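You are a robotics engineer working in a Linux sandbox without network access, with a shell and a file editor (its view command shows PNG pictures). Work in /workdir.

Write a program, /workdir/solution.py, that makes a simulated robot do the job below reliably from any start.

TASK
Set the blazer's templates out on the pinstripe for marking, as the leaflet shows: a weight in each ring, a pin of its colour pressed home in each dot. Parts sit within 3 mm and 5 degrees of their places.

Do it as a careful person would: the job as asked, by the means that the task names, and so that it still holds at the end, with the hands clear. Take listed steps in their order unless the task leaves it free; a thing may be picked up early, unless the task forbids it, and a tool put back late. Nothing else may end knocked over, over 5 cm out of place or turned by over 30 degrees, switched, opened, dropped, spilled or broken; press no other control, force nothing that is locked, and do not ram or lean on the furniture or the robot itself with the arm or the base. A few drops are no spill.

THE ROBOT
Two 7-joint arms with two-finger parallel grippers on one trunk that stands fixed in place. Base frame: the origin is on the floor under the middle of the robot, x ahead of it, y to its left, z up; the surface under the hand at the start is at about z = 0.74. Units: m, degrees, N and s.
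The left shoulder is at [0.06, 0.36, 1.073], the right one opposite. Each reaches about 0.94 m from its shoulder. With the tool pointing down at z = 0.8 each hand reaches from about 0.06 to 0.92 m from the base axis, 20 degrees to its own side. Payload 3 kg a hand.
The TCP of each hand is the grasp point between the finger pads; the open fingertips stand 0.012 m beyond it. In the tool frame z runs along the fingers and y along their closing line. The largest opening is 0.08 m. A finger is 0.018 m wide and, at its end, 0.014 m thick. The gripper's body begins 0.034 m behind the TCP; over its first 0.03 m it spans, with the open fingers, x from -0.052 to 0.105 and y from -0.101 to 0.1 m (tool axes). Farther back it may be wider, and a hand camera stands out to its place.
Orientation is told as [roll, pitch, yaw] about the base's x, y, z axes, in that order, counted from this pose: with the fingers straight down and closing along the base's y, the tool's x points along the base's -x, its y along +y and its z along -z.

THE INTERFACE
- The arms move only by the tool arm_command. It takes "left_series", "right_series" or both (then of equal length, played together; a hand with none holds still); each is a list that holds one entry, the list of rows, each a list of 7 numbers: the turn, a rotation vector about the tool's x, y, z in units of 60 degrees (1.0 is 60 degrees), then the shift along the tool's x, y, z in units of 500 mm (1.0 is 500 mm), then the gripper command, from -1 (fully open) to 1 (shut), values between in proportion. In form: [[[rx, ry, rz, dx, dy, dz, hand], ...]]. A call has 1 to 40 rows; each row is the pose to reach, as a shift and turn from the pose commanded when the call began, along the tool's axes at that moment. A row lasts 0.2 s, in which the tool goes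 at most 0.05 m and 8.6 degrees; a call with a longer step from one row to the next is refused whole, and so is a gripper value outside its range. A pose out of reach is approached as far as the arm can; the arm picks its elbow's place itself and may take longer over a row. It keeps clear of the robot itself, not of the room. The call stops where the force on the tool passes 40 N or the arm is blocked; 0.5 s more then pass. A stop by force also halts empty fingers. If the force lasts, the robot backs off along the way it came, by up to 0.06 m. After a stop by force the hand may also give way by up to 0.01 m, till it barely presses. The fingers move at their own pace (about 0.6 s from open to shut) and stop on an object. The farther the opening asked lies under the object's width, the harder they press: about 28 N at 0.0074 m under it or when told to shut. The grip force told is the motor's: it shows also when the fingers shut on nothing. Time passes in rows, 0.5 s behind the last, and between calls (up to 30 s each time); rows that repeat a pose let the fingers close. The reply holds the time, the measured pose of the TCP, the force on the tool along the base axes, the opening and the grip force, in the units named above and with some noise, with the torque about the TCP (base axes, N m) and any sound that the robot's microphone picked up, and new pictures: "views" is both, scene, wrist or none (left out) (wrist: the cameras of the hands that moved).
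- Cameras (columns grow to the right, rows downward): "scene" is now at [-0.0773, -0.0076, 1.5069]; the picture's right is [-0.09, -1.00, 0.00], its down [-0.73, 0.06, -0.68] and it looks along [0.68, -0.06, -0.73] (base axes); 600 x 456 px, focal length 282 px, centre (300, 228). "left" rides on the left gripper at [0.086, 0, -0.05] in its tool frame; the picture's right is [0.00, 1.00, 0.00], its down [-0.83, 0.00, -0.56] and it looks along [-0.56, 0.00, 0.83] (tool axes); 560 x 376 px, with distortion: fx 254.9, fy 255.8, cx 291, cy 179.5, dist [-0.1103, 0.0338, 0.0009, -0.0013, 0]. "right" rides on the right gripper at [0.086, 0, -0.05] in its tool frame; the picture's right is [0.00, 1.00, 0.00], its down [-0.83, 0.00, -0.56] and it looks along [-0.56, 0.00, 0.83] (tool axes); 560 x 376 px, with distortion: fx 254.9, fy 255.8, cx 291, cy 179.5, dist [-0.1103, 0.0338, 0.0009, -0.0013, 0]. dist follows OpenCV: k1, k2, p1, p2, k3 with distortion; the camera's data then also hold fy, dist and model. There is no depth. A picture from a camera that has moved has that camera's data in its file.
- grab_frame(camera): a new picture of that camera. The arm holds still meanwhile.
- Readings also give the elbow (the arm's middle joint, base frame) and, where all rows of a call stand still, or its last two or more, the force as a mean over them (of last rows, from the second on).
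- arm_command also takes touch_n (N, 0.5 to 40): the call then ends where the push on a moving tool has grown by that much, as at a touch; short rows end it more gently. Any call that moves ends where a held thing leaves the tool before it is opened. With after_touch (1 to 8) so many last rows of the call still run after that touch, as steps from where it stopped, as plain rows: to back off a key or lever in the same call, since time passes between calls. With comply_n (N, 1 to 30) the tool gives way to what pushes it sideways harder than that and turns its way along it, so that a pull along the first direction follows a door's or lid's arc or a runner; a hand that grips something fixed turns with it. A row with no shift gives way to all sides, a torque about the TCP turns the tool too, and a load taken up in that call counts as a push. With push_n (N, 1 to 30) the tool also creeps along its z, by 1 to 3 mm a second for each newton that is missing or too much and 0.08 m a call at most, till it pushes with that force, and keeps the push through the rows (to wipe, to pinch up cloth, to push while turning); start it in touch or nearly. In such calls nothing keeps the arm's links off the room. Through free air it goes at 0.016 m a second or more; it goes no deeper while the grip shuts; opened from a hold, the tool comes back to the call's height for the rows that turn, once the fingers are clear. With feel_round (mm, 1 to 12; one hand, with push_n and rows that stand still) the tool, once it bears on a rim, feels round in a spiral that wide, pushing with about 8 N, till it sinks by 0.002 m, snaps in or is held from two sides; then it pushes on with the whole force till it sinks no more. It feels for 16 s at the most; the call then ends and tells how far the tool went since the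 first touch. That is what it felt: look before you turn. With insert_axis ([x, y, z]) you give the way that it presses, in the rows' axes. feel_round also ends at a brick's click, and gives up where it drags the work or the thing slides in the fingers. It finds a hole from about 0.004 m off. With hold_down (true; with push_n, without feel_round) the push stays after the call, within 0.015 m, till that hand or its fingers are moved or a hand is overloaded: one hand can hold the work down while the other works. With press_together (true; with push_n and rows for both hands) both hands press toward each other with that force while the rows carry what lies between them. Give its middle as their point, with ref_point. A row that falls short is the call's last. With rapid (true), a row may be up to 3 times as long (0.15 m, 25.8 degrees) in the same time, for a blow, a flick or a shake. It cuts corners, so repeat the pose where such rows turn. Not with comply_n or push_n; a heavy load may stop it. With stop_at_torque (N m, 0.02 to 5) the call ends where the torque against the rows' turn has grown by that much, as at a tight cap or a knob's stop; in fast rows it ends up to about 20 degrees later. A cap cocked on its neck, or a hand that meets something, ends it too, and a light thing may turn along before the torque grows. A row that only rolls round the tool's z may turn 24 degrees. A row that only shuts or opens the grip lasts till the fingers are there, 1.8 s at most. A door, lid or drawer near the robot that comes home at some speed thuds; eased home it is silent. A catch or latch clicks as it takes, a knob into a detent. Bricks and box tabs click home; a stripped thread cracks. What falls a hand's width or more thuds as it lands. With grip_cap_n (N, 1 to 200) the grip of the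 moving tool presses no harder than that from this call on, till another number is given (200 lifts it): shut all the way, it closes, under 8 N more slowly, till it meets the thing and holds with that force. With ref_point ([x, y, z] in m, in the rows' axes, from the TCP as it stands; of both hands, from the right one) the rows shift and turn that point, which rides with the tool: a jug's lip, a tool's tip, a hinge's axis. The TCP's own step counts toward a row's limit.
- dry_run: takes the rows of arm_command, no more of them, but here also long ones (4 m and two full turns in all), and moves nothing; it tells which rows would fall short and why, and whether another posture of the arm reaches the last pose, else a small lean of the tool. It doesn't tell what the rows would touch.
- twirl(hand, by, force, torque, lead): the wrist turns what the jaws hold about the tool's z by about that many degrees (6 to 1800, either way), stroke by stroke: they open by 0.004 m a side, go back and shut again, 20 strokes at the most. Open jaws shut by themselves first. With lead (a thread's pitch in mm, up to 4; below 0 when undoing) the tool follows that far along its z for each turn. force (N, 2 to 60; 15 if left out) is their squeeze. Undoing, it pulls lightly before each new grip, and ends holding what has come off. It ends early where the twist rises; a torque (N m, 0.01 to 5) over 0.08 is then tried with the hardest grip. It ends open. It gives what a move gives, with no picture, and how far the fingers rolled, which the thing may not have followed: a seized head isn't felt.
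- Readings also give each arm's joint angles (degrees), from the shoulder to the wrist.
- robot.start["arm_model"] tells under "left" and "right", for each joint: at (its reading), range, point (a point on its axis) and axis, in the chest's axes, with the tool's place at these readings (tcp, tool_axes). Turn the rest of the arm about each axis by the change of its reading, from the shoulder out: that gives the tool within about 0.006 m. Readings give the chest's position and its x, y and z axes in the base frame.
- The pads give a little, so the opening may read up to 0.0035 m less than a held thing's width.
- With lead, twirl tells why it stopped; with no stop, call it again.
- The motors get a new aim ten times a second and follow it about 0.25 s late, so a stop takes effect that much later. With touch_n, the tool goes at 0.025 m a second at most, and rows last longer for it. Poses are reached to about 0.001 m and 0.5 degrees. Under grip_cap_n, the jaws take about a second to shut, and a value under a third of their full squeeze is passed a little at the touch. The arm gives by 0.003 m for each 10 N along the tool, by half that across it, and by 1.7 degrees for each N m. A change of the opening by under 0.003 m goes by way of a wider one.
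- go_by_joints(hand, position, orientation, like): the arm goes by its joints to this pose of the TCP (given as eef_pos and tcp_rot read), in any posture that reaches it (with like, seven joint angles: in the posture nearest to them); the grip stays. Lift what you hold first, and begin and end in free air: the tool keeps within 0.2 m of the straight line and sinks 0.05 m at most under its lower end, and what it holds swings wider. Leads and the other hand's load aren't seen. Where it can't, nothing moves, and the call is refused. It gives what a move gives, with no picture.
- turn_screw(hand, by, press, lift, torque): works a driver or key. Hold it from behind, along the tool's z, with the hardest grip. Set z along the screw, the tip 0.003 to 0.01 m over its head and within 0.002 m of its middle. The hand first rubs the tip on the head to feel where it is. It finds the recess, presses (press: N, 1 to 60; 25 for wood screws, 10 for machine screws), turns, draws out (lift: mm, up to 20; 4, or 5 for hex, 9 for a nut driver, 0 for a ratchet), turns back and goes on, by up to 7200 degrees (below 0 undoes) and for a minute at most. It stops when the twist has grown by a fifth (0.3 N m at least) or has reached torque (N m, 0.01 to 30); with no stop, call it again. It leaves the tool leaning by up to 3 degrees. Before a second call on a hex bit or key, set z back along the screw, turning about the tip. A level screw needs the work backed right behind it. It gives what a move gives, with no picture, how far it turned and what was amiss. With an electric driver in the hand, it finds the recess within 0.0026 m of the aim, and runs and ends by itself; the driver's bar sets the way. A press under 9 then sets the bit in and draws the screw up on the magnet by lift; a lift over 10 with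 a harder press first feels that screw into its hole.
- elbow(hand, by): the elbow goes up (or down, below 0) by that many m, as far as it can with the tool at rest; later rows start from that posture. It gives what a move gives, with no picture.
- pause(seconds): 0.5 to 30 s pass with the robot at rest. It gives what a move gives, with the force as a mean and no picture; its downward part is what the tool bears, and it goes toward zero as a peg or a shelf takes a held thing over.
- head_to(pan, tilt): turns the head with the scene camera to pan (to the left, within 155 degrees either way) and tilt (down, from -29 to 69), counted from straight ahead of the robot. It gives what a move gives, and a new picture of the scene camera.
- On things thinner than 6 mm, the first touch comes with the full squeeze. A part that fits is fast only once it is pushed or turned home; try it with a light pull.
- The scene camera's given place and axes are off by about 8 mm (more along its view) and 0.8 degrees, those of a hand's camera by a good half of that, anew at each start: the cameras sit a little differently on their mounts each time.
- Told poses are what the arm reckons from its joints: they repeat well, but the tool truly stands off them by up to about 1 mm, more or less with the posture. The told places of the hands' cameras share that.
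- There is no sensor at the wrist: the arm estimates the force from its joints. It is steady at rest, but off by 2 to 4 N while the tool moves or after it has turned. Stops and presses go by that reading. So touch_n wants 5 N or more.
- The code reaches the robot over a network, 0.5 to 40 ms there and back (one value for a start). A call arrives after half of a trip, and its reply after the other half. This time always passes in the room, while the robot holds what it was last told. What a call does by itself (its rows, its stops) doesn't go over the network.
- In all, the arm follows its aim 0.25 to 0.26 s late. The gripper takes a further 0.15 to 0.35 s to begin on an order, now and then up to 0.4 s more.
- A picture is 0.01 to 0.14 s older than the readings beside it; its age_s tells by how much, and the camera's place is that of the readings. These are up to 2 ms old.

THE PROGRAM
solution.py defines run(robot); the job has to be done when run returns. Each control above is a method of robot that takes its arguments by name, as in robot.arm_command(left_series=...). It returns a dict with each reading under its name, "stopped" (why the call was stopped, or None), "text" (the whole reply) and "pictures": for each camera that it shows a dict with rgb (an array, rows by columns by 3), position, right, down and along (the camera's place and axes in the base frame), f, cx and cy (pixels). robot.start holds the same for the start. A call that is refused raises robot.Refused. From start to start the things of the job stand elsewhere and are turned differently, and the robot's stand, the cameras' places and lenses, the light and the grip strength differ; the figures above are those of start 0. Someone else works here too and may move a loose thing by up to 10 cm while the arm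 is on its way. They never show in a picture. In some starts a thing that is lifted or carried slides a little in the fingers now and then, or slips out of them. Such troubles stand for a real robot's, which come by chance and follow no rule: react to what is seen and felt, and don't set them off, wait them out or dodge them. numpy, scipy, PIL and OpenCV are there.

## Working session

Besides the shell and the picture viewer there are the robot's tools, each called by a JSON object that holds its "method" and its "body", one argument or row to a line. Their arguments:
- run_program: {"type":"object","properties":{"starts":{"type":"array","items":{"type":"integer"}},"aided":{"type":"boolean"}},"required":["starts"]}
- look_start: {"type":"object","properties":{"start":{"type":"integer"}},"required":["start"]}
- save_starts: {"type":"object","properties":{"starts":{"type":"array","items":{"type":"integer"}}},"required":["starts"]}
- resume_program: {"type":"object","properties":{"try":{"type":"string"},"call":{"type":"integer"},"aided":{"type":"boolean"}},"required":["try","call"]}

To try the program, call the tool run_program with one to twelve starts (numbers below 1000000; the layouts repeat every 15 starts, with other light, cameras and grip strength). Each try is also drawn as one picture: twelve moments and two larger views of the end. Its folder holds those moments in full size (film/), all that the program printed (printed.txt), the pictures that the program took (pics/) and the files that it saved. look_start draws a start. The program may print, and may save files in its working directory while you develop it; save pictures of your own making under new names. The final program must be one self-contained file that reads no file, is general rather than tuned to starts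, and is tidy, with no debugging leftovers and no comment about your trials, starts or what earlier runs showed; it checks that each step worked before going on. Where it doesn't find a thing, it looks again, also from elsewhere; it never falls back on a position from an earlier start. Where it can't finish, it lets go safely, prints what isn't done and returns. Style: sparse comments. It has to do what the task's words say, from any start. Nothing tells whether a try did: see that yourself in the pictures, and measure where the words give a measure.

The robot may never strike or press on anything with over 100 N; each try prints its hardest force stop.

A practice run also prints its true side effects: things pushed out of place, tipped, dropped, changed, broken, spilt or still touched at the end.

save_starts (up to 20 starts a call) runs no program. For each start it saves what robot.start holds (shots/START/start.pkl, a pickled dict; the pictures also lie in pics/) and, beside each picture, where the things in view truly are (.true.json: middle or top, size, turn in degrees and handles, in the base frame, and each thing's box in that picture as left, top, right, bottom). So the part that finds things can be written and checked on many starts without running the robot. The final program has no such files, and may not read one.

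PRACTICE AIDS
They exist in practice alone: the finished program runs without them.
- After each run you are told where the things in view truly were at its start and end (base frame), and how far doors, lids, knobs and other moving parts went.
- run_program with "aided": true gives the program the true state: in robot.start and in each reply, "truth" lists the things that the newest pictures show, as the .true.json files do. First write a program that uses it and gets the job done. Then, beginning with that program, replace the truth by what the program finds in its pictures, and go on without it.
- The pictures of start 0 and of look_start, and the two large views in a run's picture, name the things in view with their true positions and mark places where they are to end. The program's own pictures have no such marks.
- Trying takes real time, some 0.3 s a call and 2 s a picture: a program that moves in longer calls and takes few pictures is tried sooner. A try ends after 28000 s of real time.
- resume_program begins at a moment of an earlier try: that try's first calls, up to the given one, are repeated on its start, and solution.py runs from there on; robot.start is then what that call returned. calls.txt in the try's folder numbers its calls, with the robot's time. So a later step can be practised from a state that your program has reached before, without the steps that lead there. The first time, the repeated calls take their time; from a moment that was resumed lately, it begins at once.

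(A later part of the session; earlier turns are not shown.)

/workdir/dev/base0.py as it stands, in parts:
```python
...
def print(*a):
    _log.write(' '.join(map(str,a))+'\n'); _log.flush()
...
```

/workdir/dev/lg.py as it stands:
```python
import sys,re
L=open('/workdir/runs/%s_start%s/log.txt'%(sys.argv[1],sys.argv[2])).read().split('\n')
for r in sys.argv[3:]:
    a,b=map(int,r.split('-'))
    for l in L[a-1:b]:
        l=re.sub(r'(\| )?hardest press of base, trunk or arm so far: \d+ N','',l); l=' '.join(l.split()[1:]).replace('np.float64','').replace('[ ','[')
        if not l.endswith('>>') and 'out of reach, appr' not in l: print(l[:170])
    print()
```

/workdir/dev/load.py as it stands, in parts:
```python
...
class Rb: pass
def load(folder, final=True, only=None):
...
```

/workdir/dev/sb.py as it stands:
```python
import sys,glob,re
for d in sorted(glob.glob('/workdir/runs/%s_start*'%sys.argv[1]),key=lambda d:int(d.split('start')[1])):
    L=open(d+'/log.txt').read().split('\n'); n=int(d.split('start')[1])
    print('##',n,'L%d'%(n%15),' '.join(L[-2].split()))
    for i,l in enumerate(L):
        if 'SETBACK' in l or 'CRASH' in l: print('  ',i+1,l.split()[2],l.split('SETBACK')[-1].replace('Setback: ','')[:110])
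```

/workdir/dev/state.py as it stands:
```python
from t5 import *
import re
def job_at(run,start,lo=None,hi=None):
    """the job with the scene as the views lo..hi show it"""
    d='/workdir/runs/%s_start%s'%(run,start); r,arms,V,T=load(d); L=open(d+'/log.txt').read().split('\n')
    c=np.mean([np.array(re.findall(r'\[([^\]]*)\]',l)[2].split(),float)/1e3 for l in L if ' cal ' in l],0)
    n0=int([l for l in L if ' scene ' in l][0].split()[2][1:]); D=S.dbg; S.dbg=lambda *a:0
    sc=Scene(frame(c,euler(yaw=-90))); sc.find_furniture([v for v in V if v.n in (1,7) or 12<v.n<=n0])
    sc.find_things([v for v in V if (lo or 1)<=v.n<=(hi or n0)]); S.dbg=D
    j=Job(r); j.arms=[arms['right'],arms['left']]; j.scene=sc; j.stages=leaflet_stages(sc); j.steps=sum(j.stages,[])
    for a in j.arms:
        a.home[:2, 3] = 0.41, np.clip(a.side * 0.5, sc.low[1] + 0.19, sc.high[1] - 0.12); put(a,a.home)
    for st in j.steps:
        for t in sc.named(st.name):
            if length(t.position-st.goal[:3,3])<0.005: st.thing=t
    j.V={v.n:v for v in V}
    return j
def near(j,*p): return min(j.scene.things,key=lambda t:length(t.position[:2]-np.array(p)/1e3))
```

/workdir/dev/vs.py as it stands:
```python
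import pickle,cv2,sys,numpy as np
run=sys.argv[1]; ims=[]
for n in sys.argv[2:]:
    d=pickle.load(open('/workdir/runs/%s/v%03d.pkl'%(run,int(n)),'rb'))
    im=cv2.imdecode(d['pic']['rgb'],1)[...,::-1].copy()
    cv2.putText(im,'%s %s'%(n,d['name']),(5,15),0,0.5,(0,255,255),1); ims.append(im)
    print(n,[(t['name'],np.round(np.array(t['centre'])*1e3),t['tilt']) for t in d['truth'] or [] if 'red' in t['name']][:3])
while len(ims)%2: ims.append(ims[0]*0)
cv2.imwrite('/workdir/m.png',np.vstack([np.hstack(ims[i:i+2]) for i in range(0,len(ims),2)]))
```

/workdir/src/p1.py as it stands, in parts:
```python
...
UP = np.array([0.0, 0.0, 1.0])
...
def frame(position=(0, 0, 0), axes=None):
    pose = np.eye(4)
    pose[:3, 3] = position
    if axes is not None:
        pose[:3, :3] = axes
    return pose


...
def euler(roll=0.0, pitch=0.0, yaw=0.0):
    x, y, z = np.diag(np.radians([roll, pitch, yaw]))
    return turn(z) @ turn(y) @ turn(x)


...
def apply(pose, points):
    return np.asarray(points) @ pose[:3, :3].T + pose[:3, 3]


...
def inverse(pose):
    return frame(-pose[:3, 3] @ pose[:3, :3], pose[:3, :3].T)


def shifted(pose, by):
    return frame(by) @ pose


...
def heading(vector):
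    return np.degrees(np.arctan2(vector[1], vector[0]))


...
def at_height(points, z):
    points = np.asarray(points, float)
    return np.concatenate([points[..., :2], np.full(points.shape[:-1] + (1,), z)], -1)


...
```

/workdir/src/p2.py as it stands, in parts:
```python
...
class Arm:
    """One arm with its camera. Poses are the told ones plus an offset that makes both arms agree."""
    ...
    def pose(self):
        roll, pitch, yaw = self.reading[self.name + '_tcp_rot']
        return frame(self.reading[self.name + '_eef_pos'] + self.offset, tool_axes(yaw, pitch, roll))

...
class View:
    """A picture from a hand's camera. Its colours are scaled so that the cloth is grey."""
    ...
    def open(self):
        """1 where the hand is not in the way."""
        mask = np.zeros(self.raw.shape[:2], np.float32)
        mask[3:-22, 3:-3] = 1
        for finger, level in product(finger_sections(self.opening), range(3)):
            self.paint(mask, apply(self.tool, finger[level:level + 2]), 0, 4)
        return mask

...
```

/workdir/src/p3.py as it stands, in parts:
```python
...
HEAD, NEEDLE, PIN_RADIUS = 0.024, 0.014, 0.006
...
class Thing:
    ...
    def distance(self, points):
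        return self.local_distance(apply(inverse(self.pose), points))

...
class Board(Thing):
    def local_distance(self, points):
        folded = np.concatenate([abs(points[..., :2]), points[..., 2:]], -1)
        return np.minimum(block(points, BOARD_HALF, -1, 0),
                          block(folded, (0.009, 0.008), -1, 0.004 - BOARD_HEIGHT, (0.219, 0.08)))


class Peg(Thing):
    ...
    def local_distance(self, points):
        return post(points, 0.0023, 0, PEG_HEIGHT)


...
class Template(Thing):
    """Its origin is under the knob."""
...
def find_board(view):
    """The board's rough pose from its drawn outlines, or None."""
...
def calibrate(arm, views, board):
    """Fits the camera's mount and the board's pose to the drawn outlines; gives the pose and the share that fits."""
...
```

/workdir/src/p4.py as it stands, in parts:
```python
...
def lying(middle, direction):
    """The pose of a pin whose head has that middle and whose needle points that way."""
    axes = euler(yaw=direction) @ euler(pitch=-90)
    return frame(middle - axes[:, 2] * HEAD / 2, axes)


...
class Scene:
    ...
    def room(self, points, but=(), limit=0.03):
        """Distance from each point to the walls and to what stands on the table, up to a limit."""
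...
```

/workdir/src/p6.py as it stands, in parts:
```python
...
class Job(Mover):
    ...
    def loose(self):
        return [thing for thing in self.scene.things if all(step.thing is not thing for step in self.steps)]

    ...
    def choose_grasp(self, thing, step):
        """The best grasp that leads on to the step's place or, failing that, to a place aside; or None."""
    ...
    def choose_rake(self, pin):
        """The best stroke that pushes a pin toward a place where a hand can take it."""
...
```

View /workdir/runs/021_start105/film.png

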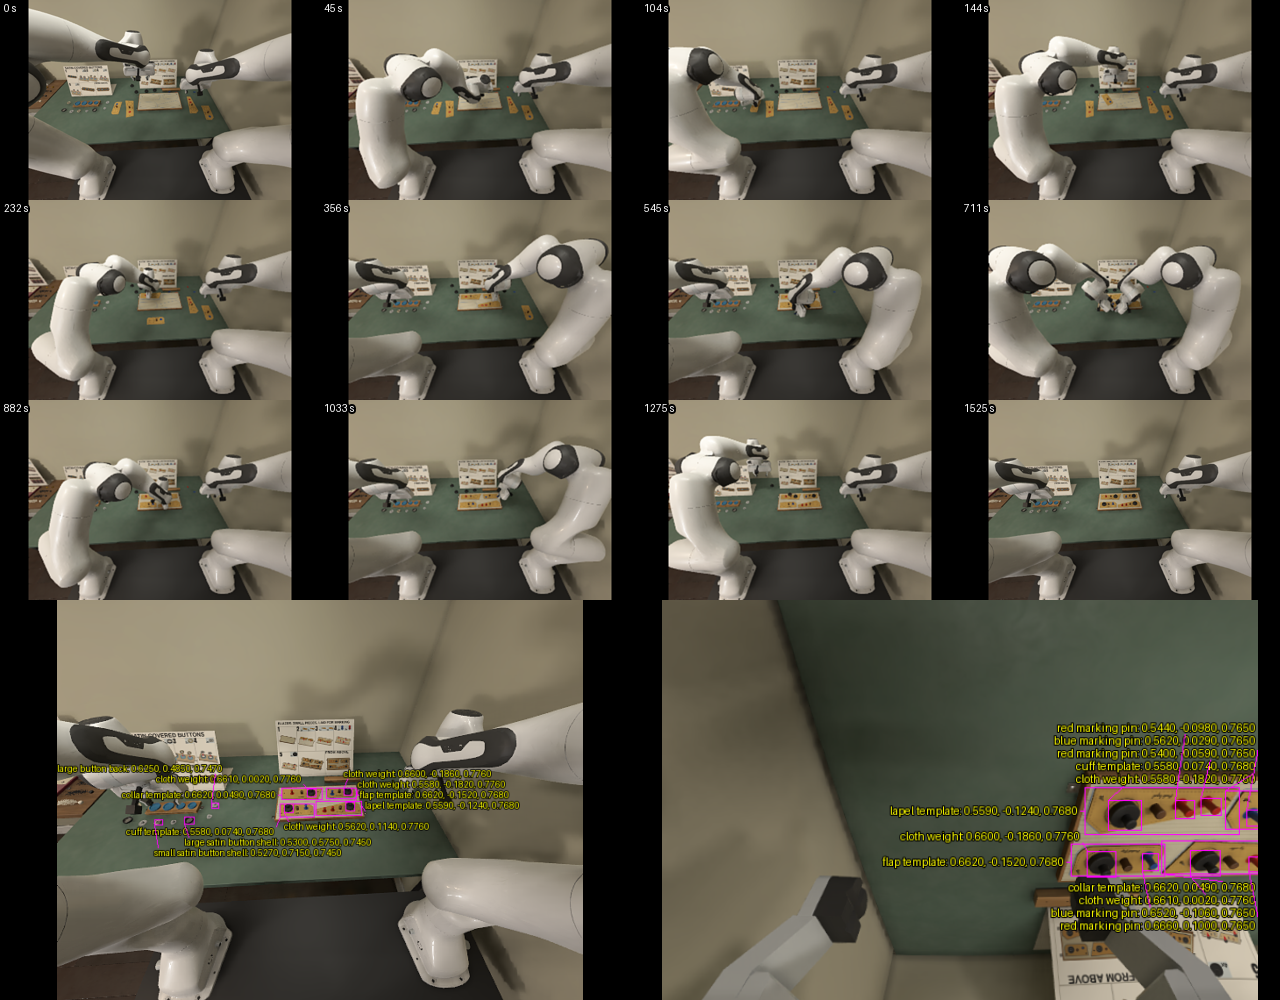

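```bash
cd /workdir; grep -l thud runs/021_*/log.txt; python dev/lg.py 021 105 160-200 | cut -c1-210; echo; python dev/lg.py 021 109 112-135 | cut -c1-210; python dev/lg.py 021 109 154-168 | cut -c1-210; grep -h POSTURE runs/021_*/log.txt
```

```text
runs/021_start105/log.txt
c691 v137 laid 0.0 [1.8 0.9 -1.2] [0.56 -0.36 0.73]
c697 v139 sits weight on the collar 2 share 0.81 [-0.11 0.38 0. ] tilt 0.0 yaw 0.0 @[661 2 776] t0
c697 v139 ===== weight on the lapel
c699 v139 grasp weight left cost 1.6 room 26.0 w 40 yaw -0 lean 0 True
c702 v140 hover share 0.81 [0.3 -0.09 0. ] @[761 213 755] t0
c706 v140 gripped 0.0156 [-0.5 0.9 1.7] [0.13 0.13 0.29]
c710 v140 >> stopped in row 13 (left hand): the held thing left the tool; the commanded pose is now the measured one
c710 v140 SETBACK Setback: the left arm was stopped: stopped in row 13 (left hand): the held thing left the tool; the commanded pose is now the measured one.
c737 v150 scene 13 12 fla[662 -144] col[664 50] lap[551 -135] cuf[558 70] blu[652 -106] blu[562 29] red[666 100] red[540 -59] red[544 -98] wei[660 -186] wei[661 2] wei[69
c737 v150 ===== weight on the cuff
c738 v150 grasp weight left cost 1.7 room 12.5 w 40 yaw -0 lean 0 True
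c740 v151 hover share 0.82 [0.02 -0.07 0. ] @[693 61 776] t0
c744 v151 gripped 0.0156 [1. 0.3 -0.3] [0.47 -0.09 0.09]
c750 v152 in hand weight share 1.00 [0.43 0. 27.09] [0.26 -0.15 26.06] turn [-0.04 0.03 -0. ] @[562 114 797] t0
c753 v152 laid 0.0 [-0.5 -0.1 0.5] [0.1 -0.29 0.33]
c759 v154 sits weight on the cuff 2 share 0.82 [0.45 0.13 0. ] tilt 0.0 yaw 0.0 @[562 113 776] t0
c759 v154 ===== weight on the lapel
c769 v157 study 0.9397590361445783 @[872 273 755] t0
c769 v157 needle None @[872 273 755] t0
c770 v157 grasp weight left cost 3.7 room 26.0 w 40 yaw -50 lean 10 True
c773 v158 hover share 1.00 [0.16 0.01 0. ] @[872 273 755] t0
c777 v158 gripped 0.0152 [1.3 0.4 -1. ] [0.04 0.11 0.61]
c780 v158 >> heard: thud
c781 v158 >> stopped in row 1 (left hand): the held thing left the tool; the commanded pose is now the measured one
c781 v158 SETBACK Setback: the left arm was stopped: stopped in row 1 (left hand): the held thing left the tool; the commanded pose is now the measured one.
c795 v162 POSTURE [10. -4. 10. 138. 8. 65. 15.] [19. -4. 0. 138. 7. 65. 15.]
c806 v167 POSTURE [19. -2. 9. 135. 11. 65. 22.] [28. -2. 0. 135. 10. 65. 22.]
c807 v168 scene 13 12 fla[662 -144] col[664 50] lap[551 -135] cuf[558 70] blu[652 -106] blu[562 29] red[666 100] red[540 -59] red[544 -98] wei[660 -186] wei[661 2] wei[56
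c807 v168 ===== weight on the lapel
c816 v171 study 0.9642857142857143 @[902 256 755] t0
c816 v171 needle None @[902 256 755] t0
c817 v171 grasp weight left cost 7.9 room 8.0 w 40 yaw -50 lean 26 True
c820 v172 hover share 1.00 [0.28 -0.14 0. ] @[902 256 755] t0
c824 v172 gripped 0.0152 [-2. -0.4 0.8] [-0.02 -0.1 -0.54]
c835 v173 in hand weight share 0.95 [11.37 0. 26.94] [11.36 -0.09 27.31] turn [-0.11 -0.06 0.06] @[558 -184 796] t0
c838 v173 laid 0.0 [-0.4 1.8 -1.2] [-0.45 0.04 0.47]
c844 v175 sits weight on the lapel 2 share 0.78 [-0.51 -0.69 0. ] tilt 0.0 yaw 0.0 @[557 -182 776] t0
c844 v175 ===== review
c852 v178 sits blue pin in the flap 3 share 1.00 [0.1 -0.02 -1.06] tilt 0.0 yaw -0.0 @[652 -106 765] t0
c858 v181 sits blue pin in the cuff 3 share 1.00 [-0.25 0.32 -0.96] tilt 0.0 yaw 0.0 @[562 29 765] t0
c858 v181 sits red pin in the collar 2 share 1.00 [-0.35 0.09 -0.81] tilt 0.0 yaw -0.0 @[666 100 765] t0


c476 v88 sits red pin in the lapel 2 share 1.00 [-0.2 0.21 -0.95] tilt 0.0 yaw -0.0 @[540 -159 765] t0
c476 v88 ===== red pin in the lapel
c485 v90 study 1.0 @[889 -395 746] t91
c485 v90 needle ((1.064206913108459), (0.04444850084467625)) @[889 -395 746] t91
c486 v90 grasp red right cost 20.2 room 4.3 w 50 yaw -120 lean 48 False
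c489 v91 hover share 1.00 [-0.26 -0.02 0. ] @[888 -395 746] t91
c493 v91 gripped 0.0005 [1.8 -0.2 -0.3] [-0.14 0.06 -0.44]
c493 v91 SETBACK Setback: the fingers missed the red pin.
c516 v99 scene 13 12 fla[662 -243] col[663 -50] lap[549 -236] cuf[558 -29] blu[652 -206] blu[562 -71] red[666 0] red[540 -159] wei[758 -122] wei[770 32] wei[877 150] wei[
c516 v99 ===== red pin in the lapel
c523 v101 study 0.475 @[892 -373 760] t150
c523 v101 needle ((1.1187273363824164), (0.04175107813683178)) @[896 -383 746] t88
c524 v101 grasp red right cost 21.1 room 0.8 w 25 yaw -127 lean 48 False
c527 v102 hover share 1.00 [0.04 -0.12 0. ] @[896 -383 746] t89
c531 v102 gripped 0.0114 [1.6 -0.6 -0.5] [-0.18 -0.2 0.39]
c535 v102 POSTURE [-5. 4. 11. 139. 85. 38. 58.] [5. 4. 1. 139. 85. 38. 58.]
c541 v102 POSTURE [40. -2. 14. 147. -86. 37. -52.] [54. -3. -0. 147. -87. 37. -51.]
c550 v103 ===== red pin in the lapel
c559 v106 study 0.9661016949152542 @[395 0 746] t90
c559 v106 needle ((2.231912117813419), (0.061560653751329374)) @[395 0 746] t90
c560 v106 grasp red right cost 1.2 room 26.0 w 24 yaw 1 lean 0 True
c563 v107 hover share 0.90 [-0.1 0.06 0. ] @[395 0 746] t90
c567 v107 gripped 0.0112 [0.2 1.2 0.5] [0.2 -0.15 -0.11]
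c579 v109 offer share 0.92 [0.18 0. 7.12] [0.19 0.39 7.43] [-0. -2.32 -0.85] @[443 8 824] t46

c647 v122 ===== weight on the collar
c648 v122 grasp weight left cost 1.7 room 16.9 w 40 yaw -10 lean 0 True
c652 v123 hover share 0.85 [0.54 0.14 0. ] @[770 32 755] t0
c656 v123 gripped 0.0153 [-0.8 0.7 0.1] [0.09 -0.56 0.29]
c658 v123 >> stopped in row 1 (left hand): the held thing left the tool; the commanded pose is now the measured one
c658 v123 SETBACK Setback: the weight slipped out.
c685 v132 POSTURE [28. -1. 14. 136. 16. 61. 33.] [42. -1. 0. 136. 15. 61. 33.]
c686 v133 scene 13 12 fla[662 -243] col[663 -50] lap[549 -236] cuf[558 -29] blu[652 -206] blu[562 -71] red[666 0] red[540 -159] red[544 -198] wei[659 -286] wei[770 32] we
c686 v133 ===== weight on the lapel
c687 v133 grasp weight left cost 3.4 room 16.3 w 40 yaw -30 lean 10 True
c691 v134 hover share 0.96 [0.41 0.75 0. ] @[770 33 755] t0
c695 v134 gripped 0.0151 [0.2 -0.2 1.7] [0.02 0.34 -0.19]
c701 v135 in hand weight share 0.94 [4.06 0. 27.91] [3.81 0.05 27.2 ] turn [0.01 0. -0. ] @[558 -283 797] t0
c704 v135 laid 0.0 [-1. -1.2 -0.9] [0.11 -0.03 0.84]
c710 v137 sits weight on the lapel 2 share 0.76 [0.04 -0.04 0. ] tilt 0.0 yaw 0.0 @[558 -283 776] t0

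  418 c243 v67 POSTURE [ 17.  -0.  14. 133.  11.  65.  25.] [ 31.  -0.   0. 133.  11.  65.  25.]
   76 c44 v19 POSTURE [ 24.   1.  14. 134.  13.  62.  30.] [ 37.   1.   0. 134.  14.  62.  29.]
 1385 c795 v162 POSTURE [ 10.  -4.  10. 138.   8.  65.  15.] [ 19.  -4.   0. 138.   7.  65.  15.]
 1404 c806 v167 POSTURE [ 19.  -2.   9. 135.  11.  65.  22.] [ 28.  -2.   0. 135.  10.  65.  22.]
  969 c535 v102 POSTURE [ -5.   4.  11. 139.  85.  38.  58.] [  5.   4.   1. 139.  85.  38.  58.]
  988 c541 v102 POSTURE [ 40.  -2.  14. 147. -86.  37. -52.] [ 54.  -3.  -0. 147. -87.  37. -51.]
 1238 c685 v132 POSTURE [ 28.  -1.  14. 136.  16.  61.  33.] [ 42.  -1.   0. 136.  15.  61.  33.]
```

```bash
cd /workdir/dev; cat > t20.py <<'E'
from state import *
import time,glob,sys
rng=np.random.default_rng(int(sys.argv[1])); S.dbg=lambda *a:0
for st in range(100,112):
    j=job_at('021',st); sc=j.scene; b=sc.board.position
    def scatter(t):
        for _ in range(300):
            d=rng.uniform(0,0.1)*euler(yaw=rng.uniform(0,360))[:,0]; yaw=rng.uniform(0,360)
            p=lying(at_height(t.middle+d,sc.table+PIN_RADIUS),yaw) if isinstance(t,Pin) else frame(at_height(t.position+d,sc.table),euler(yaw=yaw))
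            B=apply(p,t.body)+0.0015*UP
            if sc.room(B,[t]).min()>0.004 and (B[:,:2]>sc.low+0.025).all() and B[:,0].max()<0.92 and all(Template.local_distance(t,apply(inverse(p),o.position))>0.02 for o in sc.things if isinstance(t,Template) and o is not t): return p
    for stage in j.stages:
        for step in stage:
            t=[x for x in j.loose() if x.name==step.name][0]; keep=t.pose
            for k in range(4 if isinstance(t,Pin) else 2):
                t.pose=keep; p=scatter(t)
                if p is None: continue
                t.pose=p; t.sure=True; t0=time.time(); note=''; where=((t.middle-b)[:2]*1e3).round()
                for r in range(5):
                    g=j.choose_grasp(t,step)
                    if g or not isinstance(t,Pin): break
                    try: o=j.choose_rake(t); t.pose=shifted(t.pose,o.stroke*0.9); note+=' rake'
                    except Setback: note+=' NORAKE'; break
                nb=min([o.distance(t.position+0.006*UP) for o in j.loose() if o is not t]+[1])
                print(st,type(t).__name__,where,'yaw %.0f'%heading(t.pose[:3,2 if isinstance(t,Pin) else 0]),'nb %.0f'%(nb*1e3),'%.0fs'%(time.time()-t0),note,'cost %.1f w%.0f %s'%(g.cost,g.width*1e3,g.ready) if g else 'FAIL',flush=True)
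            t.pose=step.goal; step.thing=t
E
nohup nice python t20.py 1 > t20.out 2>&1 &
sleep 45; cat t20.out
```

```text
100 Template [-54. 494.] yaw 152 nb 174 0s  cost 1.3 w40 True
100 Template [-87. 451.] yaw -162 nb 131 0s  cost 1.2 w40 True
100 Template [-60. 281.] yaw -166 nb 184 0s  cost 1.2 w40 True
100 Template [-30. 318.] yaw 145 nb 148 1s  cost 1.3 w40 True
100 Template [ -52. -279.] yaw 6 nb 54 1s  cost 1.3 w40 True
100 Template [  -1. -279.] yaw 1 nb 84 0s  cost 1.3 w40 True
100 Template [ -81. -433.] yaw 29 nb 115 0s  cost 1.3 w40 True
100 Template [ -90. -408.] yaw -63 nb 113 0s  cost 1.1 w40 True
100 Pin [-156. -228.] yaw 15 nb 226 2s  cost 1.1 w24 True
100 Pin [-100. -256.] yaw -80 nb 168 2s  cost 2.1 w25 True
100 Pin [-195. -244.] yaw -71 nb 251 2s  cost 1.2 w24 True
100 Pin [-121. -234.] yaw -45 nb 201 2s  cost 4.7 w17 True
100 Pin [ -34. -365.] yaw -167 nb 312 2s  cost 1.7 w24 True
100 Pin [ 107. -339.] yaw 118 nb 263 3s  cost 1.8 w24 True
100 Pin [ 100. -403.] yaw 59 nb 328 2s  cost 1.6 w24 True
100 Pin [  13. -360.] yaw -22 nb 295 2s  cost 1.3 w24 True
100 Pin [162.  70.] yaw 168 nb 23 4s  cost 15.9 w25 False
100 Pin [159.  31.] yaw 166 nb 20 2s  cost 9.2 w28 False
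100 Pin [134.  49.] yaw 177 nb 38 2s  cost 5.0 w26 False
100 Pin [146.  32.] yaw -123 nb 33 3s  cost 10.4 w27 False
100 Pin [206. -80.] yaw 95 nb 72 2s  cost 20.1 w50 False
```

{"method": "run_program", "body": {
  "starts": [112,113,114,115,116,117,118,119,120,121,122,124]
}}

```text
start 112: the program ran to its end; ended at 1248 s after 623 calls; force stops 0; side effects: none; picture: runs/022_start112/film.png
truly, at the start (base frame, m): collar template middle [0.611, 0.148, 0.75], turned 6.0 degrees; cloth weight middle [0.817, 0.133, 0.755], turned -150.0 degrees; flap template middle [0.71, 0.253, 0.75], turned -3.0 degrees; cloth weight middle [0.872, 0.225, 0.755], turned 49.0 degrees; cuff template middle [0.449, -0.542, 0.75], turned -84.0 degrees; cloth weight middle [0.772, 0.063, 0.755], turned 81.0 degrees; lapel template middle [0.623, -0.434, 0.75], turned -170.0 degrees; cloth weight middle [0.776, -0.131, 0.755], turned -108.0 degrees; red marking pin middle [0.722, -0.168, 0.762], turned 133.0 degrees; blue marking pin middle [0.497, -0.264, 0.761], turned 102.0 degrees; blue marking pin middle [0.591, -0.535, 0.746], turned 103.0 degrees; red marking pin middle [0.782, -0.447, 0.746], turned -63.0 degrees; red marking pin middle [0.826, -0.462, 0.746], turned 167.0 degrees
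truly, at the end (base frame, m): collar template middle [0.662, -0.051, 0.768], turned -90.0 degrees; cloth weight middle [0.558, -0.283, 0.776], turned -165.0 degrees; flap template middle [0.662, -0.251, 0.768], turned -90.0 degrees; cloth weight middle [0.562, 0.014, 0.776], turned -11.0 degrees; cuff template middle [0.558, -0.025, 0.768], turned -90.0 degrees; cloth weight middle [0.661, -0.098, 0.776], turned 36.0 degrees; lapel template middle [0.559, -0.224, 0.768], turned -90.0 degrees; cloth weight middle [0.659, -0.286, 0.776], turned -168.0 degrees; red marking pin middle [0.666, 0.0, 0.765], turned 133.0 degrees; blue marking pin middle [0.652, -0.206, 0.765], turned 73.0 degrees; blue marking pin middle [0.562, -0.071, 0.765], turned -178.0 degrees; red marking pin middle [0.54, -0.159, 0.765], turned 23.0 degrees; red marking pin middle [0.544, -0.198, 0.765], turned 179.0 degrees; large satin button shell middle [0.53, 0.475, 0.745], turned 90.0 degrees; small button back middle [0.525, 0.545, 0.747], turned -159.0 degrees; small satin button shell middle [0.527, 0.615, 0.745], turned 90.0 degrees
All templates, pins and weights are in place.

start 113: the simulator could not run this start; take another

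start 114: the program ran to its end; ended at 1376 s after 704 calls; force stops 0; side effects: none; picture: runs/022_start114/film.png
truly, at the start (base frame, m): collar template middle [0.609, 0.249, 0.75], turned -2.0 degrees; cloth weight middle [0.782, 0.358, 0.755], turned -114.0 degrees; flap template middle [0.5, 0.387, 0.75], turned -169.0 degrees; cloth weight middle [0.776, 0.176, 0.755], turned 158.0 degrees; cuff template middle [0.488, -0.487, 0.75], turned -109.0 degrees; cloth weight middle [0.781, 0.096, 0.755], turned -162.0 degrees; lapel template middle [0.621, -0.336, 0.75], turned 177.0 degrees; cloth weight middle [0.902, -0.246, 0.755], turned -162.0 degrees; red marking pin middle [0.807, -0.328, 0.746], turned 98.0 degrees; blue marking pin middle [0.727, -0.463, 0.746], turned 14.0 degrees; blue marking pin middle [0.738, -0.231, 0.746], turned -145.0 degrees; red marking pin middle [0.78, 0.026, 0.746], turned -176.0 degrees; red marking pin middle [0.598, -0.409, 0.746], turned -102.0 degrees; leaflet middle [0.929, 0.013, 0.873], turned -89.0 degrees
truly, at the end (base frame, m): collar template middle [0.661, 0.049, 0.768], turned -90.0 degrees; cloth weight middle [0.562, 0.114, 0.776], turned -84.0 degrees; flap template middle [0.662, -0.151, 0.768], turned -90.0 degrees; cloth weight middle [0.558, -0.183, 0.776], turned 128.0 degrees; cuff template middle [0.558, 0.075, 0.768], turned -90.0 degrees; cloth weight middle [0.661, 0.002, 0.776], turned 153.0 degrees; lapel template middle [0.559, -0.124, 0.768], turned -90.0 degrees; cloth weight middle [0.659, -0.187, 0.776], turned -147.0 degrees; red marking pin middle [0.544, -0.098, 0.765], turned 180.0 degrees; blue marking pin middle [0.562, 0.029, 0.765], turned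 -75.0 degrees; blue marking pin middle [0.652, -0.106, 0.765], turned 0.0 degrees; red marking pin middle [0.666, 0.1, 0.765], turned -151.0 degrees; red marking pin middle [0.54, -0.059, 0.765], turned -178.0 degrees; small button back middle [0.55, 0.49, 0.747], turned 164.0 degrees; large satin button shell middle [0.53, 0.575, 0.745], turned 90.0 degrees; small button back middle [0.525, 0.645, 0.747], turned -159.0 degrees
All templates, pins and weights are in place.

start 115: the simulator could not run this start; take another

start 116: the simulator could not run this start; take another

start 117: the simulator could not run this start; take another

start 118: the simulator could not run this start; take another

start 119: the program ran to its end; ended at 1555 s after 783 calls; force stops 0; side effects: none; picture: runs/022_start119/film.png
truly, at the start (base frame, m): collar template middle [0.614, 0.3, 0.75], turned 2.0 degrees; cloth weight middle [0.414, 0.388, 0.755], turned -88.0 degrees; flap template middle [0.705, 0.445, 0.75], turned -163.0 degrees; cloth weight middle [0.765, 0.223, 0.755], turned 94.0 degrees; cuff template middle [0.614, -0.429, 0.75], turned 178.0 degrees; cloth weight middle [0.847, 0.34, 0.755], turned -101.0 degrees; lapel template middle [0.44, -0.231, 0.75], turned -20.0 degrees; cloth weight middle [0.776, 0.077, 0.755], turned 102.0 degrees; red marking pin middle [0.739, -0.118, 0.746], turned -86.0 degrees; blue marking pin middle [0.775, -0.269, 0.746], turned -127.0 degrees; blue marking pin middle [0.473, -0.381, 0.746], turned -59.0 degrees; red marking pin middle [0.729, 0.038, 0.746], turned 160.0 degrees; red marking pin middle [0.744, -0.418, 0.746], turned 156.0 degrees; large button back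 middle [0.625, 0.535, 0.747], turned 90.0 degrees; small button back middle [0.55, 0.54, 0.747], turned 164.0 degrees
truly, at the end (base frame, m): collar template middle [0.661, 0.099, 0.768], turned -90.0 degrees; cloth weight middle [0.558, -0.133, 0.776], turned -118.0 degrees; flap template middle [0.662, -0.102, 0.768], turned -90.0 degrees; cloth weight middle [0.66, 0.053, 0.776], turned 44.0 degrees; cuff template middle [0.558, 0.125, 0.768], turned -90.0 degrees; cloth weight middle [0.562, 0.164, 0.776], turned -131.0 degrees; lapel template middle [0.559, -0.074, 0.768], turned -90.0 degrees; cloth weight middle [0.659, -0.136, 0.776], turned 44.0 degrees; red marking pin middle [0.54, -0.009, 0.765], turned 91.0 degrees; blue marking pin middle [0.562, 0.079, 0.765], turned -145.0 degrees; blue marking pin middle [0.652, -0.056, 0.765], turned -15.0 degrees; red marking pin middle [0.666, 0.15, 0.765], turned 0.0 degrees; red marking pin middle [0.544, -0.048, 0.765], turned -16.0 degrees; small button back middle [0.55, 0.54, 0.747], turned 164.0 degrees; large satin button shell middle [0.53, 0.625, 0.745], turned 90.0 degrees; large button back middle [0.625, 0.535, 0.747], turned 90.0 degrees
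All templates, pins and weights are in place.

start 120: the program ran to its end; ended at 1331 s after 665 calls; force stops 0; side effects: none; picture: runs/022_start120/film.png
truly, at the start (base frame, m): collar template middle [0.545, 0.252, 0.75], turned 12.0 degrees; cloth weight middle [0.761, 0.213, 0.755], turned -3.0 degrees; flap template middle [0.55, 0.377, 0.75], turned 178.0 degrees; cloth weight middle [0.872, 0.273, 0.755], turned -30.0 degrees; cuff template middle [0.453, -0.472, 0.75], turned 177.0 degrees; cloth weight middle [0.769, 0.101, 0.755], turned 5.0 degrees; lapel template middle [0.556, -0.358, 0.75], turned 175.0 degrees; cloth weight middle [0.78, 0.01, 0.755], turned 90.0 degrees; red marking pin middle [0.731, -0.231, 0.746], turned -170.0 degrees; blue marking pin middle [0.727, -0.433, 0.746], turned 178.0 degrees; blue marking pin middle [0.748, -0.157, 0.746], turned -148.0 degrees; red marking pin middle [0.8, -0.073, 0.746], turned 11.0 degrees; red marking pin middle [0.81, -0.377, 0.746], turned 112.0 degrees; leaflet middle [0.915, -0.032, 0.873], turned -90.0 degrees; large button back middle [0.625, 0.485, 0.747], turned 90.0 degrees; small button back middle [0.55, 0.49, 0.747], turned 164.0 degrees
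truly, at the end (base frame, m): collar template middle [0.662, 0.049, 0.768], turned -90.0 degrees; cloth weight middle [0.558, -0.183, 0.776], turned -33.0 degrees; flap template middle [0.662, -0.152, 0.768], turned -90.0 degrees; cloth weight middle [0.562, 0.114, 0.776], turned -44.0 degrees; cuff template middle [0.558, 0.075, 0.768], turned -90.0 degrees; cloth weight middle [0.661, 0.002, 0.776], turned -25.0 degrees; lapel template middle [0.559, -0.124, 0.768], turned -90.0 degrees; cloth weight middle [0.659, -0.186, 0.776], turned 30.0 degrees; red marking pin middle [0.54, -0.059, 0.765], turned 0.0 degrees; blue marking pin middle [0.562, 0.029, 0.765], turned -177.0 degrees; blue marking pin middle [0.652, -0.106, 0.765], turned 153.0 degrees; red marking pin middle [0.666, 0.1, 0.765], turned -147.0 degrees; red marking pin middle [0.544, -0.098, 0.765], turned -167.0 degrees; small button back middle [0.55, 0.49, 0.747], turned 164.0 degrees; large satin button shell middle [0.53, 0.575, 0.745], turned 90.0 degrees; small button back middle [0.525, 0.645, 0.747], turned -159.0 degrees
All templates, pins and weights are in place.

start 121: the program ran to its end; ended at 1486 s after 759 calls; force stops 0; side effects: none; picture: runs/022_start121/film.png
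truly, at the start (base frame, m): collar template middle [0.615, 0.301, 0.75], turned 0.0 degrees; cloth weight middle [0.759, 0.285, 0.755], turned 94.0 degrees; flap template middle [0.551, 0.439, 0.75], turned -161.0 degrees; cloth weight middle [0.787, 0.214, 0.755], turned 111.0 degrees; cuff template middle [0.504, -0.446, 0.75], turned 176.0 degrees; cloth weight middle [0.849, 0.326, 0.755], turned -84.0 degrees; lapel template middle [0.508, -0.278, 0.75], turned 154.0 degrees; cloth weight middle [0.771, 0.023, 0.755], turned -150.0 degrees; red marking pin middle [0.656, -0.253, 0.746], turned 46.0 degrees; blue marking pin middle [0.75, 0.139, 0.746], turned -20.0 degrees; blue marking pin middle [0.805, -0.125, 0.746], turned 29.0 degrees; red marking pin middle [0.794, 0.112, 0.746], turned -18.0 degrees; red marking pin middle [0.772, -0.305, 0.746], turned -179.0 degrees; small button back middle [0.55, 0.54, 0.747], turned 164.0 degrees; large button back middle [0.625, 0.535, 0.747], turned 90.0 degrees; large satin button shell middle [0.53, 0.625, 0.745], turned 90.0 degrees
truly, at the end (base frame, m): collar template middle [0.662, 0.098, 0.768], turned -90.0 degrees; cloth weight middle [0.558, -0.133, 0.776], turned 64.0 degrees; flap template middle [0.662, -0.101, 0.768], turned -90.0 degrees; cloth weight middle [0.662, 0.052, 0.776], turned 112.0 degrees; cuff template middle [0.558, 0.125, 0.768], turned -90.0 degrees; cloth weight middle [0.562, 0.164, 0.776], turned -114.0 degrees; lapel template middle [0.559, -0.075, 0.768], turned -90.0 degrees; cloth weight middle [0.659, -0.136, 0.776], turned 150.0 degrees; red marking pin middle [0.544, -0.048, 0.765], turned -167.0 degrees; blue marking pin middle [0.562, 0.079, 0.765], turned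 44.0 degrees; blue marking pin middle [0.652, -0.056, 0.765], turned -150.0 degrees; red marking pin middle [0.54, -0.009, 0.765], turned 124.0 degrees; red marking pin middle [0.666, 0.15, 0.765], turned -106.0 degrees; small button back middle [0.55, 0.54, 0.747], turned 164.0 degrees; large satin button shell middle [0.53, 0.625, 0.745], turned 90.0 degrees; large button back middle [0.625, 0.535, 0.747], turned 90.0 degrees
All templates, pins and weights are in place.

start 122: the simulator could not run this start; take another

start 124: the program ran to its end; ended at 1568 s after 775 calls; force stops 0; side effects: none; picture: runs/022_start124/film.png
truly, at the start (base frame, m): collar template middle [0.719, 0.177, 0.75], turned -5.0 degrees; cloth weight middle [0.878, 0.15, 0.755], turned 143.0 degrees; flap template middle [0.644, 0.305, 0.75], turned -172.0 degrees; cloth weight middle [0.825, 0.285, 0.755], turned 40.0 degrees; cuff template middle [0.56, -0.578, 0.75], turned -143.0 degrees; cloth weight middle [0.77, 0.032, 0.755], turned 78.0 degrees; lapel template middle [0.618, -0.423, 0.75], turned 179.0 degrees; cloth weight middle [0.758, -0.123, 0.755], turned 32.0 degrees; red marking pin middle [0.723, 0.022, 0.762], turned 56.0 degrees; blue marking pin middle [0.773, -0.047, 0.746], turned -5.0 degrees; blue marking pin middle [0.864, -0.448, 0.746], turned 176.0 degrees; red marking pin middle [0.728, -0.325, 0.746], turned 174.0 degrees; red marking pin middle [0.889, -0.395, 0.746], turned 78.0 degrees; small button back middle [0.55, 0.39, 0.747], turned 164.0 degrees; large button back middle [0.625, 0.385, 0.747], turned 90.0 degrees
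truly, at the end (base frame, m): collar template middle [0.662, -0.052, 0.768], turned -90.0 degrees; cloth weight middle [0.558, -0.283, 0.776], turned 143.0 degrees; flap template middle [0.662, -0.252, 0.768], turned -90.0 degrees; cloth weight middle [0.562, 0.014, 0.776], turned 40.0 degrees; cuff template middle [0.558, -0.025, 0.768], turned -90.0 degrees; cloth weight middle [0.661, -0.098, 0.776], turned 48.0 degrees; lapel template middle [0.559, -0.224, 0.768], turned -90.0 degrees; cloth weight middle [0.659, -0.286, 0.776], turned -28.0 degrees; red marking pin middle [0.666, 0.0, 0.765], turned 56.0 degrees; blue marking pin middle [0.652, -0.206, 0.765], turned -31.0 degrees; blue marking pin middle [0.562, -0.071, 0.765], turned -106.0 degrees; red marking pin middle [0.54, -0.159, 0.765], turned 0.0 degrees; red marking pin middle [0.544, -0.198, 0.765], turned -90.0 degrees; large satin button shell middle [0.53, 0.475, 0.745], turned 90.0 degrees; small button back middle [0.525, 0.545, 0.747], turned -159.0 degrees; small satin button shell middle [0.527, 0.615, 0.745], turned 90.0 degrees
All templates, pins and weights are in place.
```

```bash
cd /workdir; free -m; cat /sys/fs/cgroup/memory.max /sys/fs/cgroup/memory.events /sys/fs/cgroup/memory.peak 2>/dev/null; ps aux --sort=-rss | head -5 | cut -c1-150; df -h /workdir /tmp | cat; du -sh runs; for s in 113 115 116 117 118 122; do echo $s $(ls runs/022_start$s 2>/dev/null | wc -l) $(tail -n1 runs/022_start$s/log.txt 2>/dev/null | cut -c1-100); done; python dev/sb.py 022 | cut -c1-160; wc -l dev/t20.out; grep -E "FAIL|rake|Error" dev/t20.out
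```

```text
               total        used        free      shared  buff/cache   available
Mem:            3984         392        3118          13         726        3591
Swap:              0           0           0
USER       PID %CPU %MEM    VSZ   RSS TTY      STAT START   TIME COMMAND
root         1  0.8  0.3  67028 14416 ?        S<Ll Dec22   3:46 /process_api --firecracker-init --addr 0.0.0.0:2024 --max-ws-buffer-size 32768 --bloc
agent     5279  0.0  0.1   7112  4204 ?        R    05:52   0:00 ps aux --sort=-rss
agent     5281  0.0  0.0   7696  3372 ?        S    05:52   0:00 cut -c1-150
Filesystem      Size  Used Avail Use% Mounted on
/dev/vda        252G  9.6G   72G  12% /
/dev/vda        252G  9.6G   72G  12% /
8.2G	runs
113 38 121 c69 v32 rack 0.47827345
115 26 78 c45 v20 rack 0.46510398
116 26 78 c45 v20 rack 0.45462233
117 28 128 c70 v22 laid 0.0 [-1.3 -1.1 -0.5] [ 0.23 -0.67 0.15]
118 26 77 c45 v20 rack 0.4699985
122 26 82 c45 v20 rack 0.47360227
## 112 L7 1248 c623 v137 cpu 117
   16 v22  the flap template is no longer where it was.
## 113 L8 121 c69 v32 rack 0.47827345
## 114 L9 1376 c704 v142 cpu 114
   70 v60  the blue pin is no longer where it was.
## 115 L10 78 c45 v20 rack 0.46510398
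## 116 L11 78 c45 v20 rack 0.45462233
## 117 L12 128 c70 v22 laid 0.0 [-1.3 -1.1 -0.5] [ 0.23 -0.67 0.15]
## 118 L13 77 c45 v20 rack 0.4699985
## 119 L14 1555 c783 v177 cpu 134
   30 v33  the lapel template is no longer where it was.
   60 v63  the right arm was stopped: stopped in row 16 (right hand): the held thing left the tool; the commanded pose i
   111 v104  the right arm was stopped: stopped in row 10 (right hand): the held thing left the tool; the commanded pose i
   122 v118  the right arm was stopped: stopped in row 11 (right hand): the held thing left the tool; the commanded pose i
## 120 L0 1331 c665 v128 cpu 104
## 121 L1 1486 c759 v149 cpu 115
   97 v79  the right arm was stopped: stopped in row 7 (right hand): the held thing left the tool; the commanded pose is
## 122 L2 82 c45 v20 rack 0.47360227
## 124 L4 1568 c775 v148 cpu 133
   81 v68  the left arm was stopped: stopped in row 3 (left hand): the held thing left the tool; the commanded pose is n
431 dev/t20.out
102 Pin [ 268. -226.] yaw 9 nb 268 25s  NORAKE FAIL
103 Pin [ 262. -235.] yaw 166 nb 252 7s  NORAKE FAIL
```

```bash
cd /workdir; for s in 112 113 114 115 116 117 118 119 120 121 122 124; do d=runs/022_start$s; echo $s $(for f in solution.py start.pkl v020.pkl v021.pkl log.txt printed.txt calls.txt film.png; do [ -e $d/$f ] && echo $f=$(date -r $d/$f +%T); done); done; ls -la runs/022_start115 | grep -v ' v0'; cat runs/022_start115/printed.txt | tail -5; tail -3 runs/022_start115/calls.txt; cat runs/022_start113/log.txt | cut -c1-200
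```

```text
112 solution.py=05:14:56 start.pkl=05:14:57 v020.pkl=05:16:25 v021.pkl=05:28:03 log.txt=05:46:33 printed.txt=05:46:33 calls.txt=00:00:00 film.png=00:00:00
113 solution.py=05:14:35 start.pkl=05:14:37 v020.pkl=05:16:09 v021.pkl=05:16:12 log.txt=05:16:59 printed.txt=05:14:36
114 solution.py=05:14:57 start.pkl=05:14:58 v020.pkl=05:16:26 v021.pkl=05:17:20 log.txt=05:48:17 printed.txt=05:48:17 calls.txt=00:00:00 film.png=00:00:00
115 solution.py=05:15:17 start.pkl=05:15:19 v020.pkl=05:16:47 log.txt=05:16:54 printed.txt=05:15:18
116 solution.py=05:15:16 start.pkl=05:15:19 v020.pkl=05:16:48 log.txt=05:16:56 printed.txt=05:15:17
117 solution.py=05:14:36 start.pkl=05:14:37 v020.pkl=05:16:06 v021.pkl=05:16:42 log.txt=05:17:23 printed.txt=05:14:36
118 solution.py=05:15:15 start.pkl=05:15:17 v020.pkl=05:16:38 log.txt=05:16:42 printed.txt=05:15:15
119 solution.py=05:14:56 start.pkl=05:14:57 v020.pkl=05:16:22 v021.pkl=05:17:10 log.txt=05:51:10 printed.txt=05:51:10 calls.txt=00:00:00 film.png=00:00:00
120 solution.py=05:14:35 start.pkl=05:14:37 v020.pkl=05:16:09 v021.pkl=05:16:50 log.txt=05:47:01 printed.txt=05:47:01 calls.txt=00:00:00 film.png=00:00:00
121 solution.py=05:14:35 start.pkl=05:14:37 v020.pkl=05:16:06 v021.pkl=05:16:42 log.txt=05:49:23 printed.txt=05:49:23 calls.txt=00:00:00 film.png=00:00:00
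122 solution.py=05:15:15 start.pkl=05:15:17 v020.pkl=05:16:45 log.txt=05:16:52 printed.txt=05:15:15
124 solution.py=05:14:55 start.pkl=05:14:56 v020.pkl=05:16:18 v021.pkl=05:27:47 log.txt=05:50:35 printed.txt=05:50:35 calls.txt=00:00:00 film.png=00:00:00
total 8084
drwxr-xr-x   4 agent agent    4096 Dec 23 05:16 .
drwxr-xr-x 112 agent agent    4096 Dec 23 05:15 ..
drwxr-xr-x   2 agent agent    4096 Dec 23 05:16 .link
-rw-r--r--   1 agent agent    6976 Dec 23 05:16 joints.txt
-rw-r--r--   1 agent agent     474 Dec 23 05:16 log.txt
drwxr-xr-x   2 agent agent    4096 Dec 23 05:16 pics
-rw-r--r--   1 agent agent       0 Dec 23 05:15 printed.txt
-rw-r--r--   1 agent agent  108956 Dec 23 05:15 solution.py
-rw-r--r--   1 agent agent 2089074 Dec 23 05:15 start.pkl
    6 c4 v1 board 0.005051449
   23 c14 v6 cal right [-1.77 -6.03 -1.08] [-0.83 -0.15  0.55] [608.42 -33.93 756.22] share 0.31 res 1.06
   27 c16 v7 board 0.0042946506
   45 c26 v12 cal right [-0.34  1.13 -4.07] [-0.71  0.52 -0.99] [606.43 -37.48 764.02] share 0.38 res 0.94
   50 c28 v13 board 0.0060714814
   66 c38 v18 cal right [ 0.19  1.7  -7.98] [ 1.33 -0.47  1.1 ] [609.46 -35.2  758.06] share 0.96 res 0.19
   72 c41 v19 board 0.008086299
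   90 c51 v24 cal left [ 4.81 -3.08  1.03] [-0.76 -0.06  0.11] [609.43 -35.24 758.24] share 0.95 res 0.17
  121 c69 v32 leaflet 0.9158974 (array([830.44, -33.22, 740.15]), np.float64(-91.0))
  121 c69 v32 leaflet 0.59384614 (array([728.44, 677.78, 740.15]), np.float64(-90.0))
  121 c69 v32 rack 0.47827345tail: cannot open 'runs/022_start115/calls.txt' for reading: No such file or directory
```

```bash
cd /workdir; grep -h " cal " runs/0{17,18,19,20,21,22}_start*/log.txt | awk '{print $(NF-2)}' | sort | uniq -c | tr '\n' ';'; python dev/vs.py 022_start113 1 2 3 4 5 6 >/dev/null
cat > dev/t21.py <<'E'
from load import *
import sys
def some(folder,lo,hi):
    r=Rb(); r.start=pickle.load(open(folder+'/start.pkl','rb')); arms={n:Arm(r,n) for n in ('left','right')}; V=[]
    for n in range(lo,hi+1):
        d=pickle.load(open(folder+'/v%03d.pkl'%n,'rb')); a=arms[d['name']]; p=dict(d['pic']); p['rgb']=cv2.imdecode(p['rgb'],1)
        v=View(a,p); v.told=d['told']; v.opening=d['opening']; v.n=n; v.d=d; V.append(v)
    return arms,V
if __name__=='__main__':
    bs=S.best_slide
    def f(*a):
        s=bs(*a); 
        if a[2]: print(s,end=' ')
        return s
    S.best_slide=f
    for lo in (1,7,13):
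        arms,V=some('/workdir/runs/022_start113',lo,lo+5); a=V[0].arm; a.gain=V[1].d['gain']
        b=find_board(V[0]); print(b[:3,3],heading(b[:3,0])); calibrate(a,V,b)
E
cd dev; python t21.py
```

```text
      1 0.31;      2 0.38;      1 0.89;      1 0.94;      8 0.95;     20 0.96;     30 0.97;     49 0.98;     23 0.99;board 0.005051449
[ 0.61 -0.03  0.76] -90.00000000000001
[0 0] [6 2] [2 0] [ 6 -2] [-10  10] [-4  4] [2 0] [2 0] [-4  0] [ 2 -4] [8 2] [6 0] cal right [-1.77 -6.03 -1.08] [-0.83 -0.15  0.55] [608.42 -33.93 756.22] share 0.31 res 1.06
board 0.0040980736
[ 0.61 -0.04  0.76] -90.00000000000001
[0 0] [12  4] [8 6] [ 2 -2] [-12   6] [0 0] [-2  0] [ 6 -2] [2 0] [ 0 -2] [-8  2] [ 0 -6] cal right [-5.02 -2.34 -9.14] [-0.91  0.92 -0.53] [606.1  -35.43 764.93] share 0.34 res 1.23
board 0.0048912195
[ 0.61 -0.03  0.76] -90.00000000000001
[0 0] [ 8 10] [-12   4] [ 0 -6] [2 2] [ 0 -2] [2 0] [2 6] [-2  0] [ 0 -8] [0 0] [ 8 -2] cal right [-1.54 -5.87 -2.34] [-1.32  0.1   0.21] [608.38 -28.14 759.99] share 0.32 res 1.15
```

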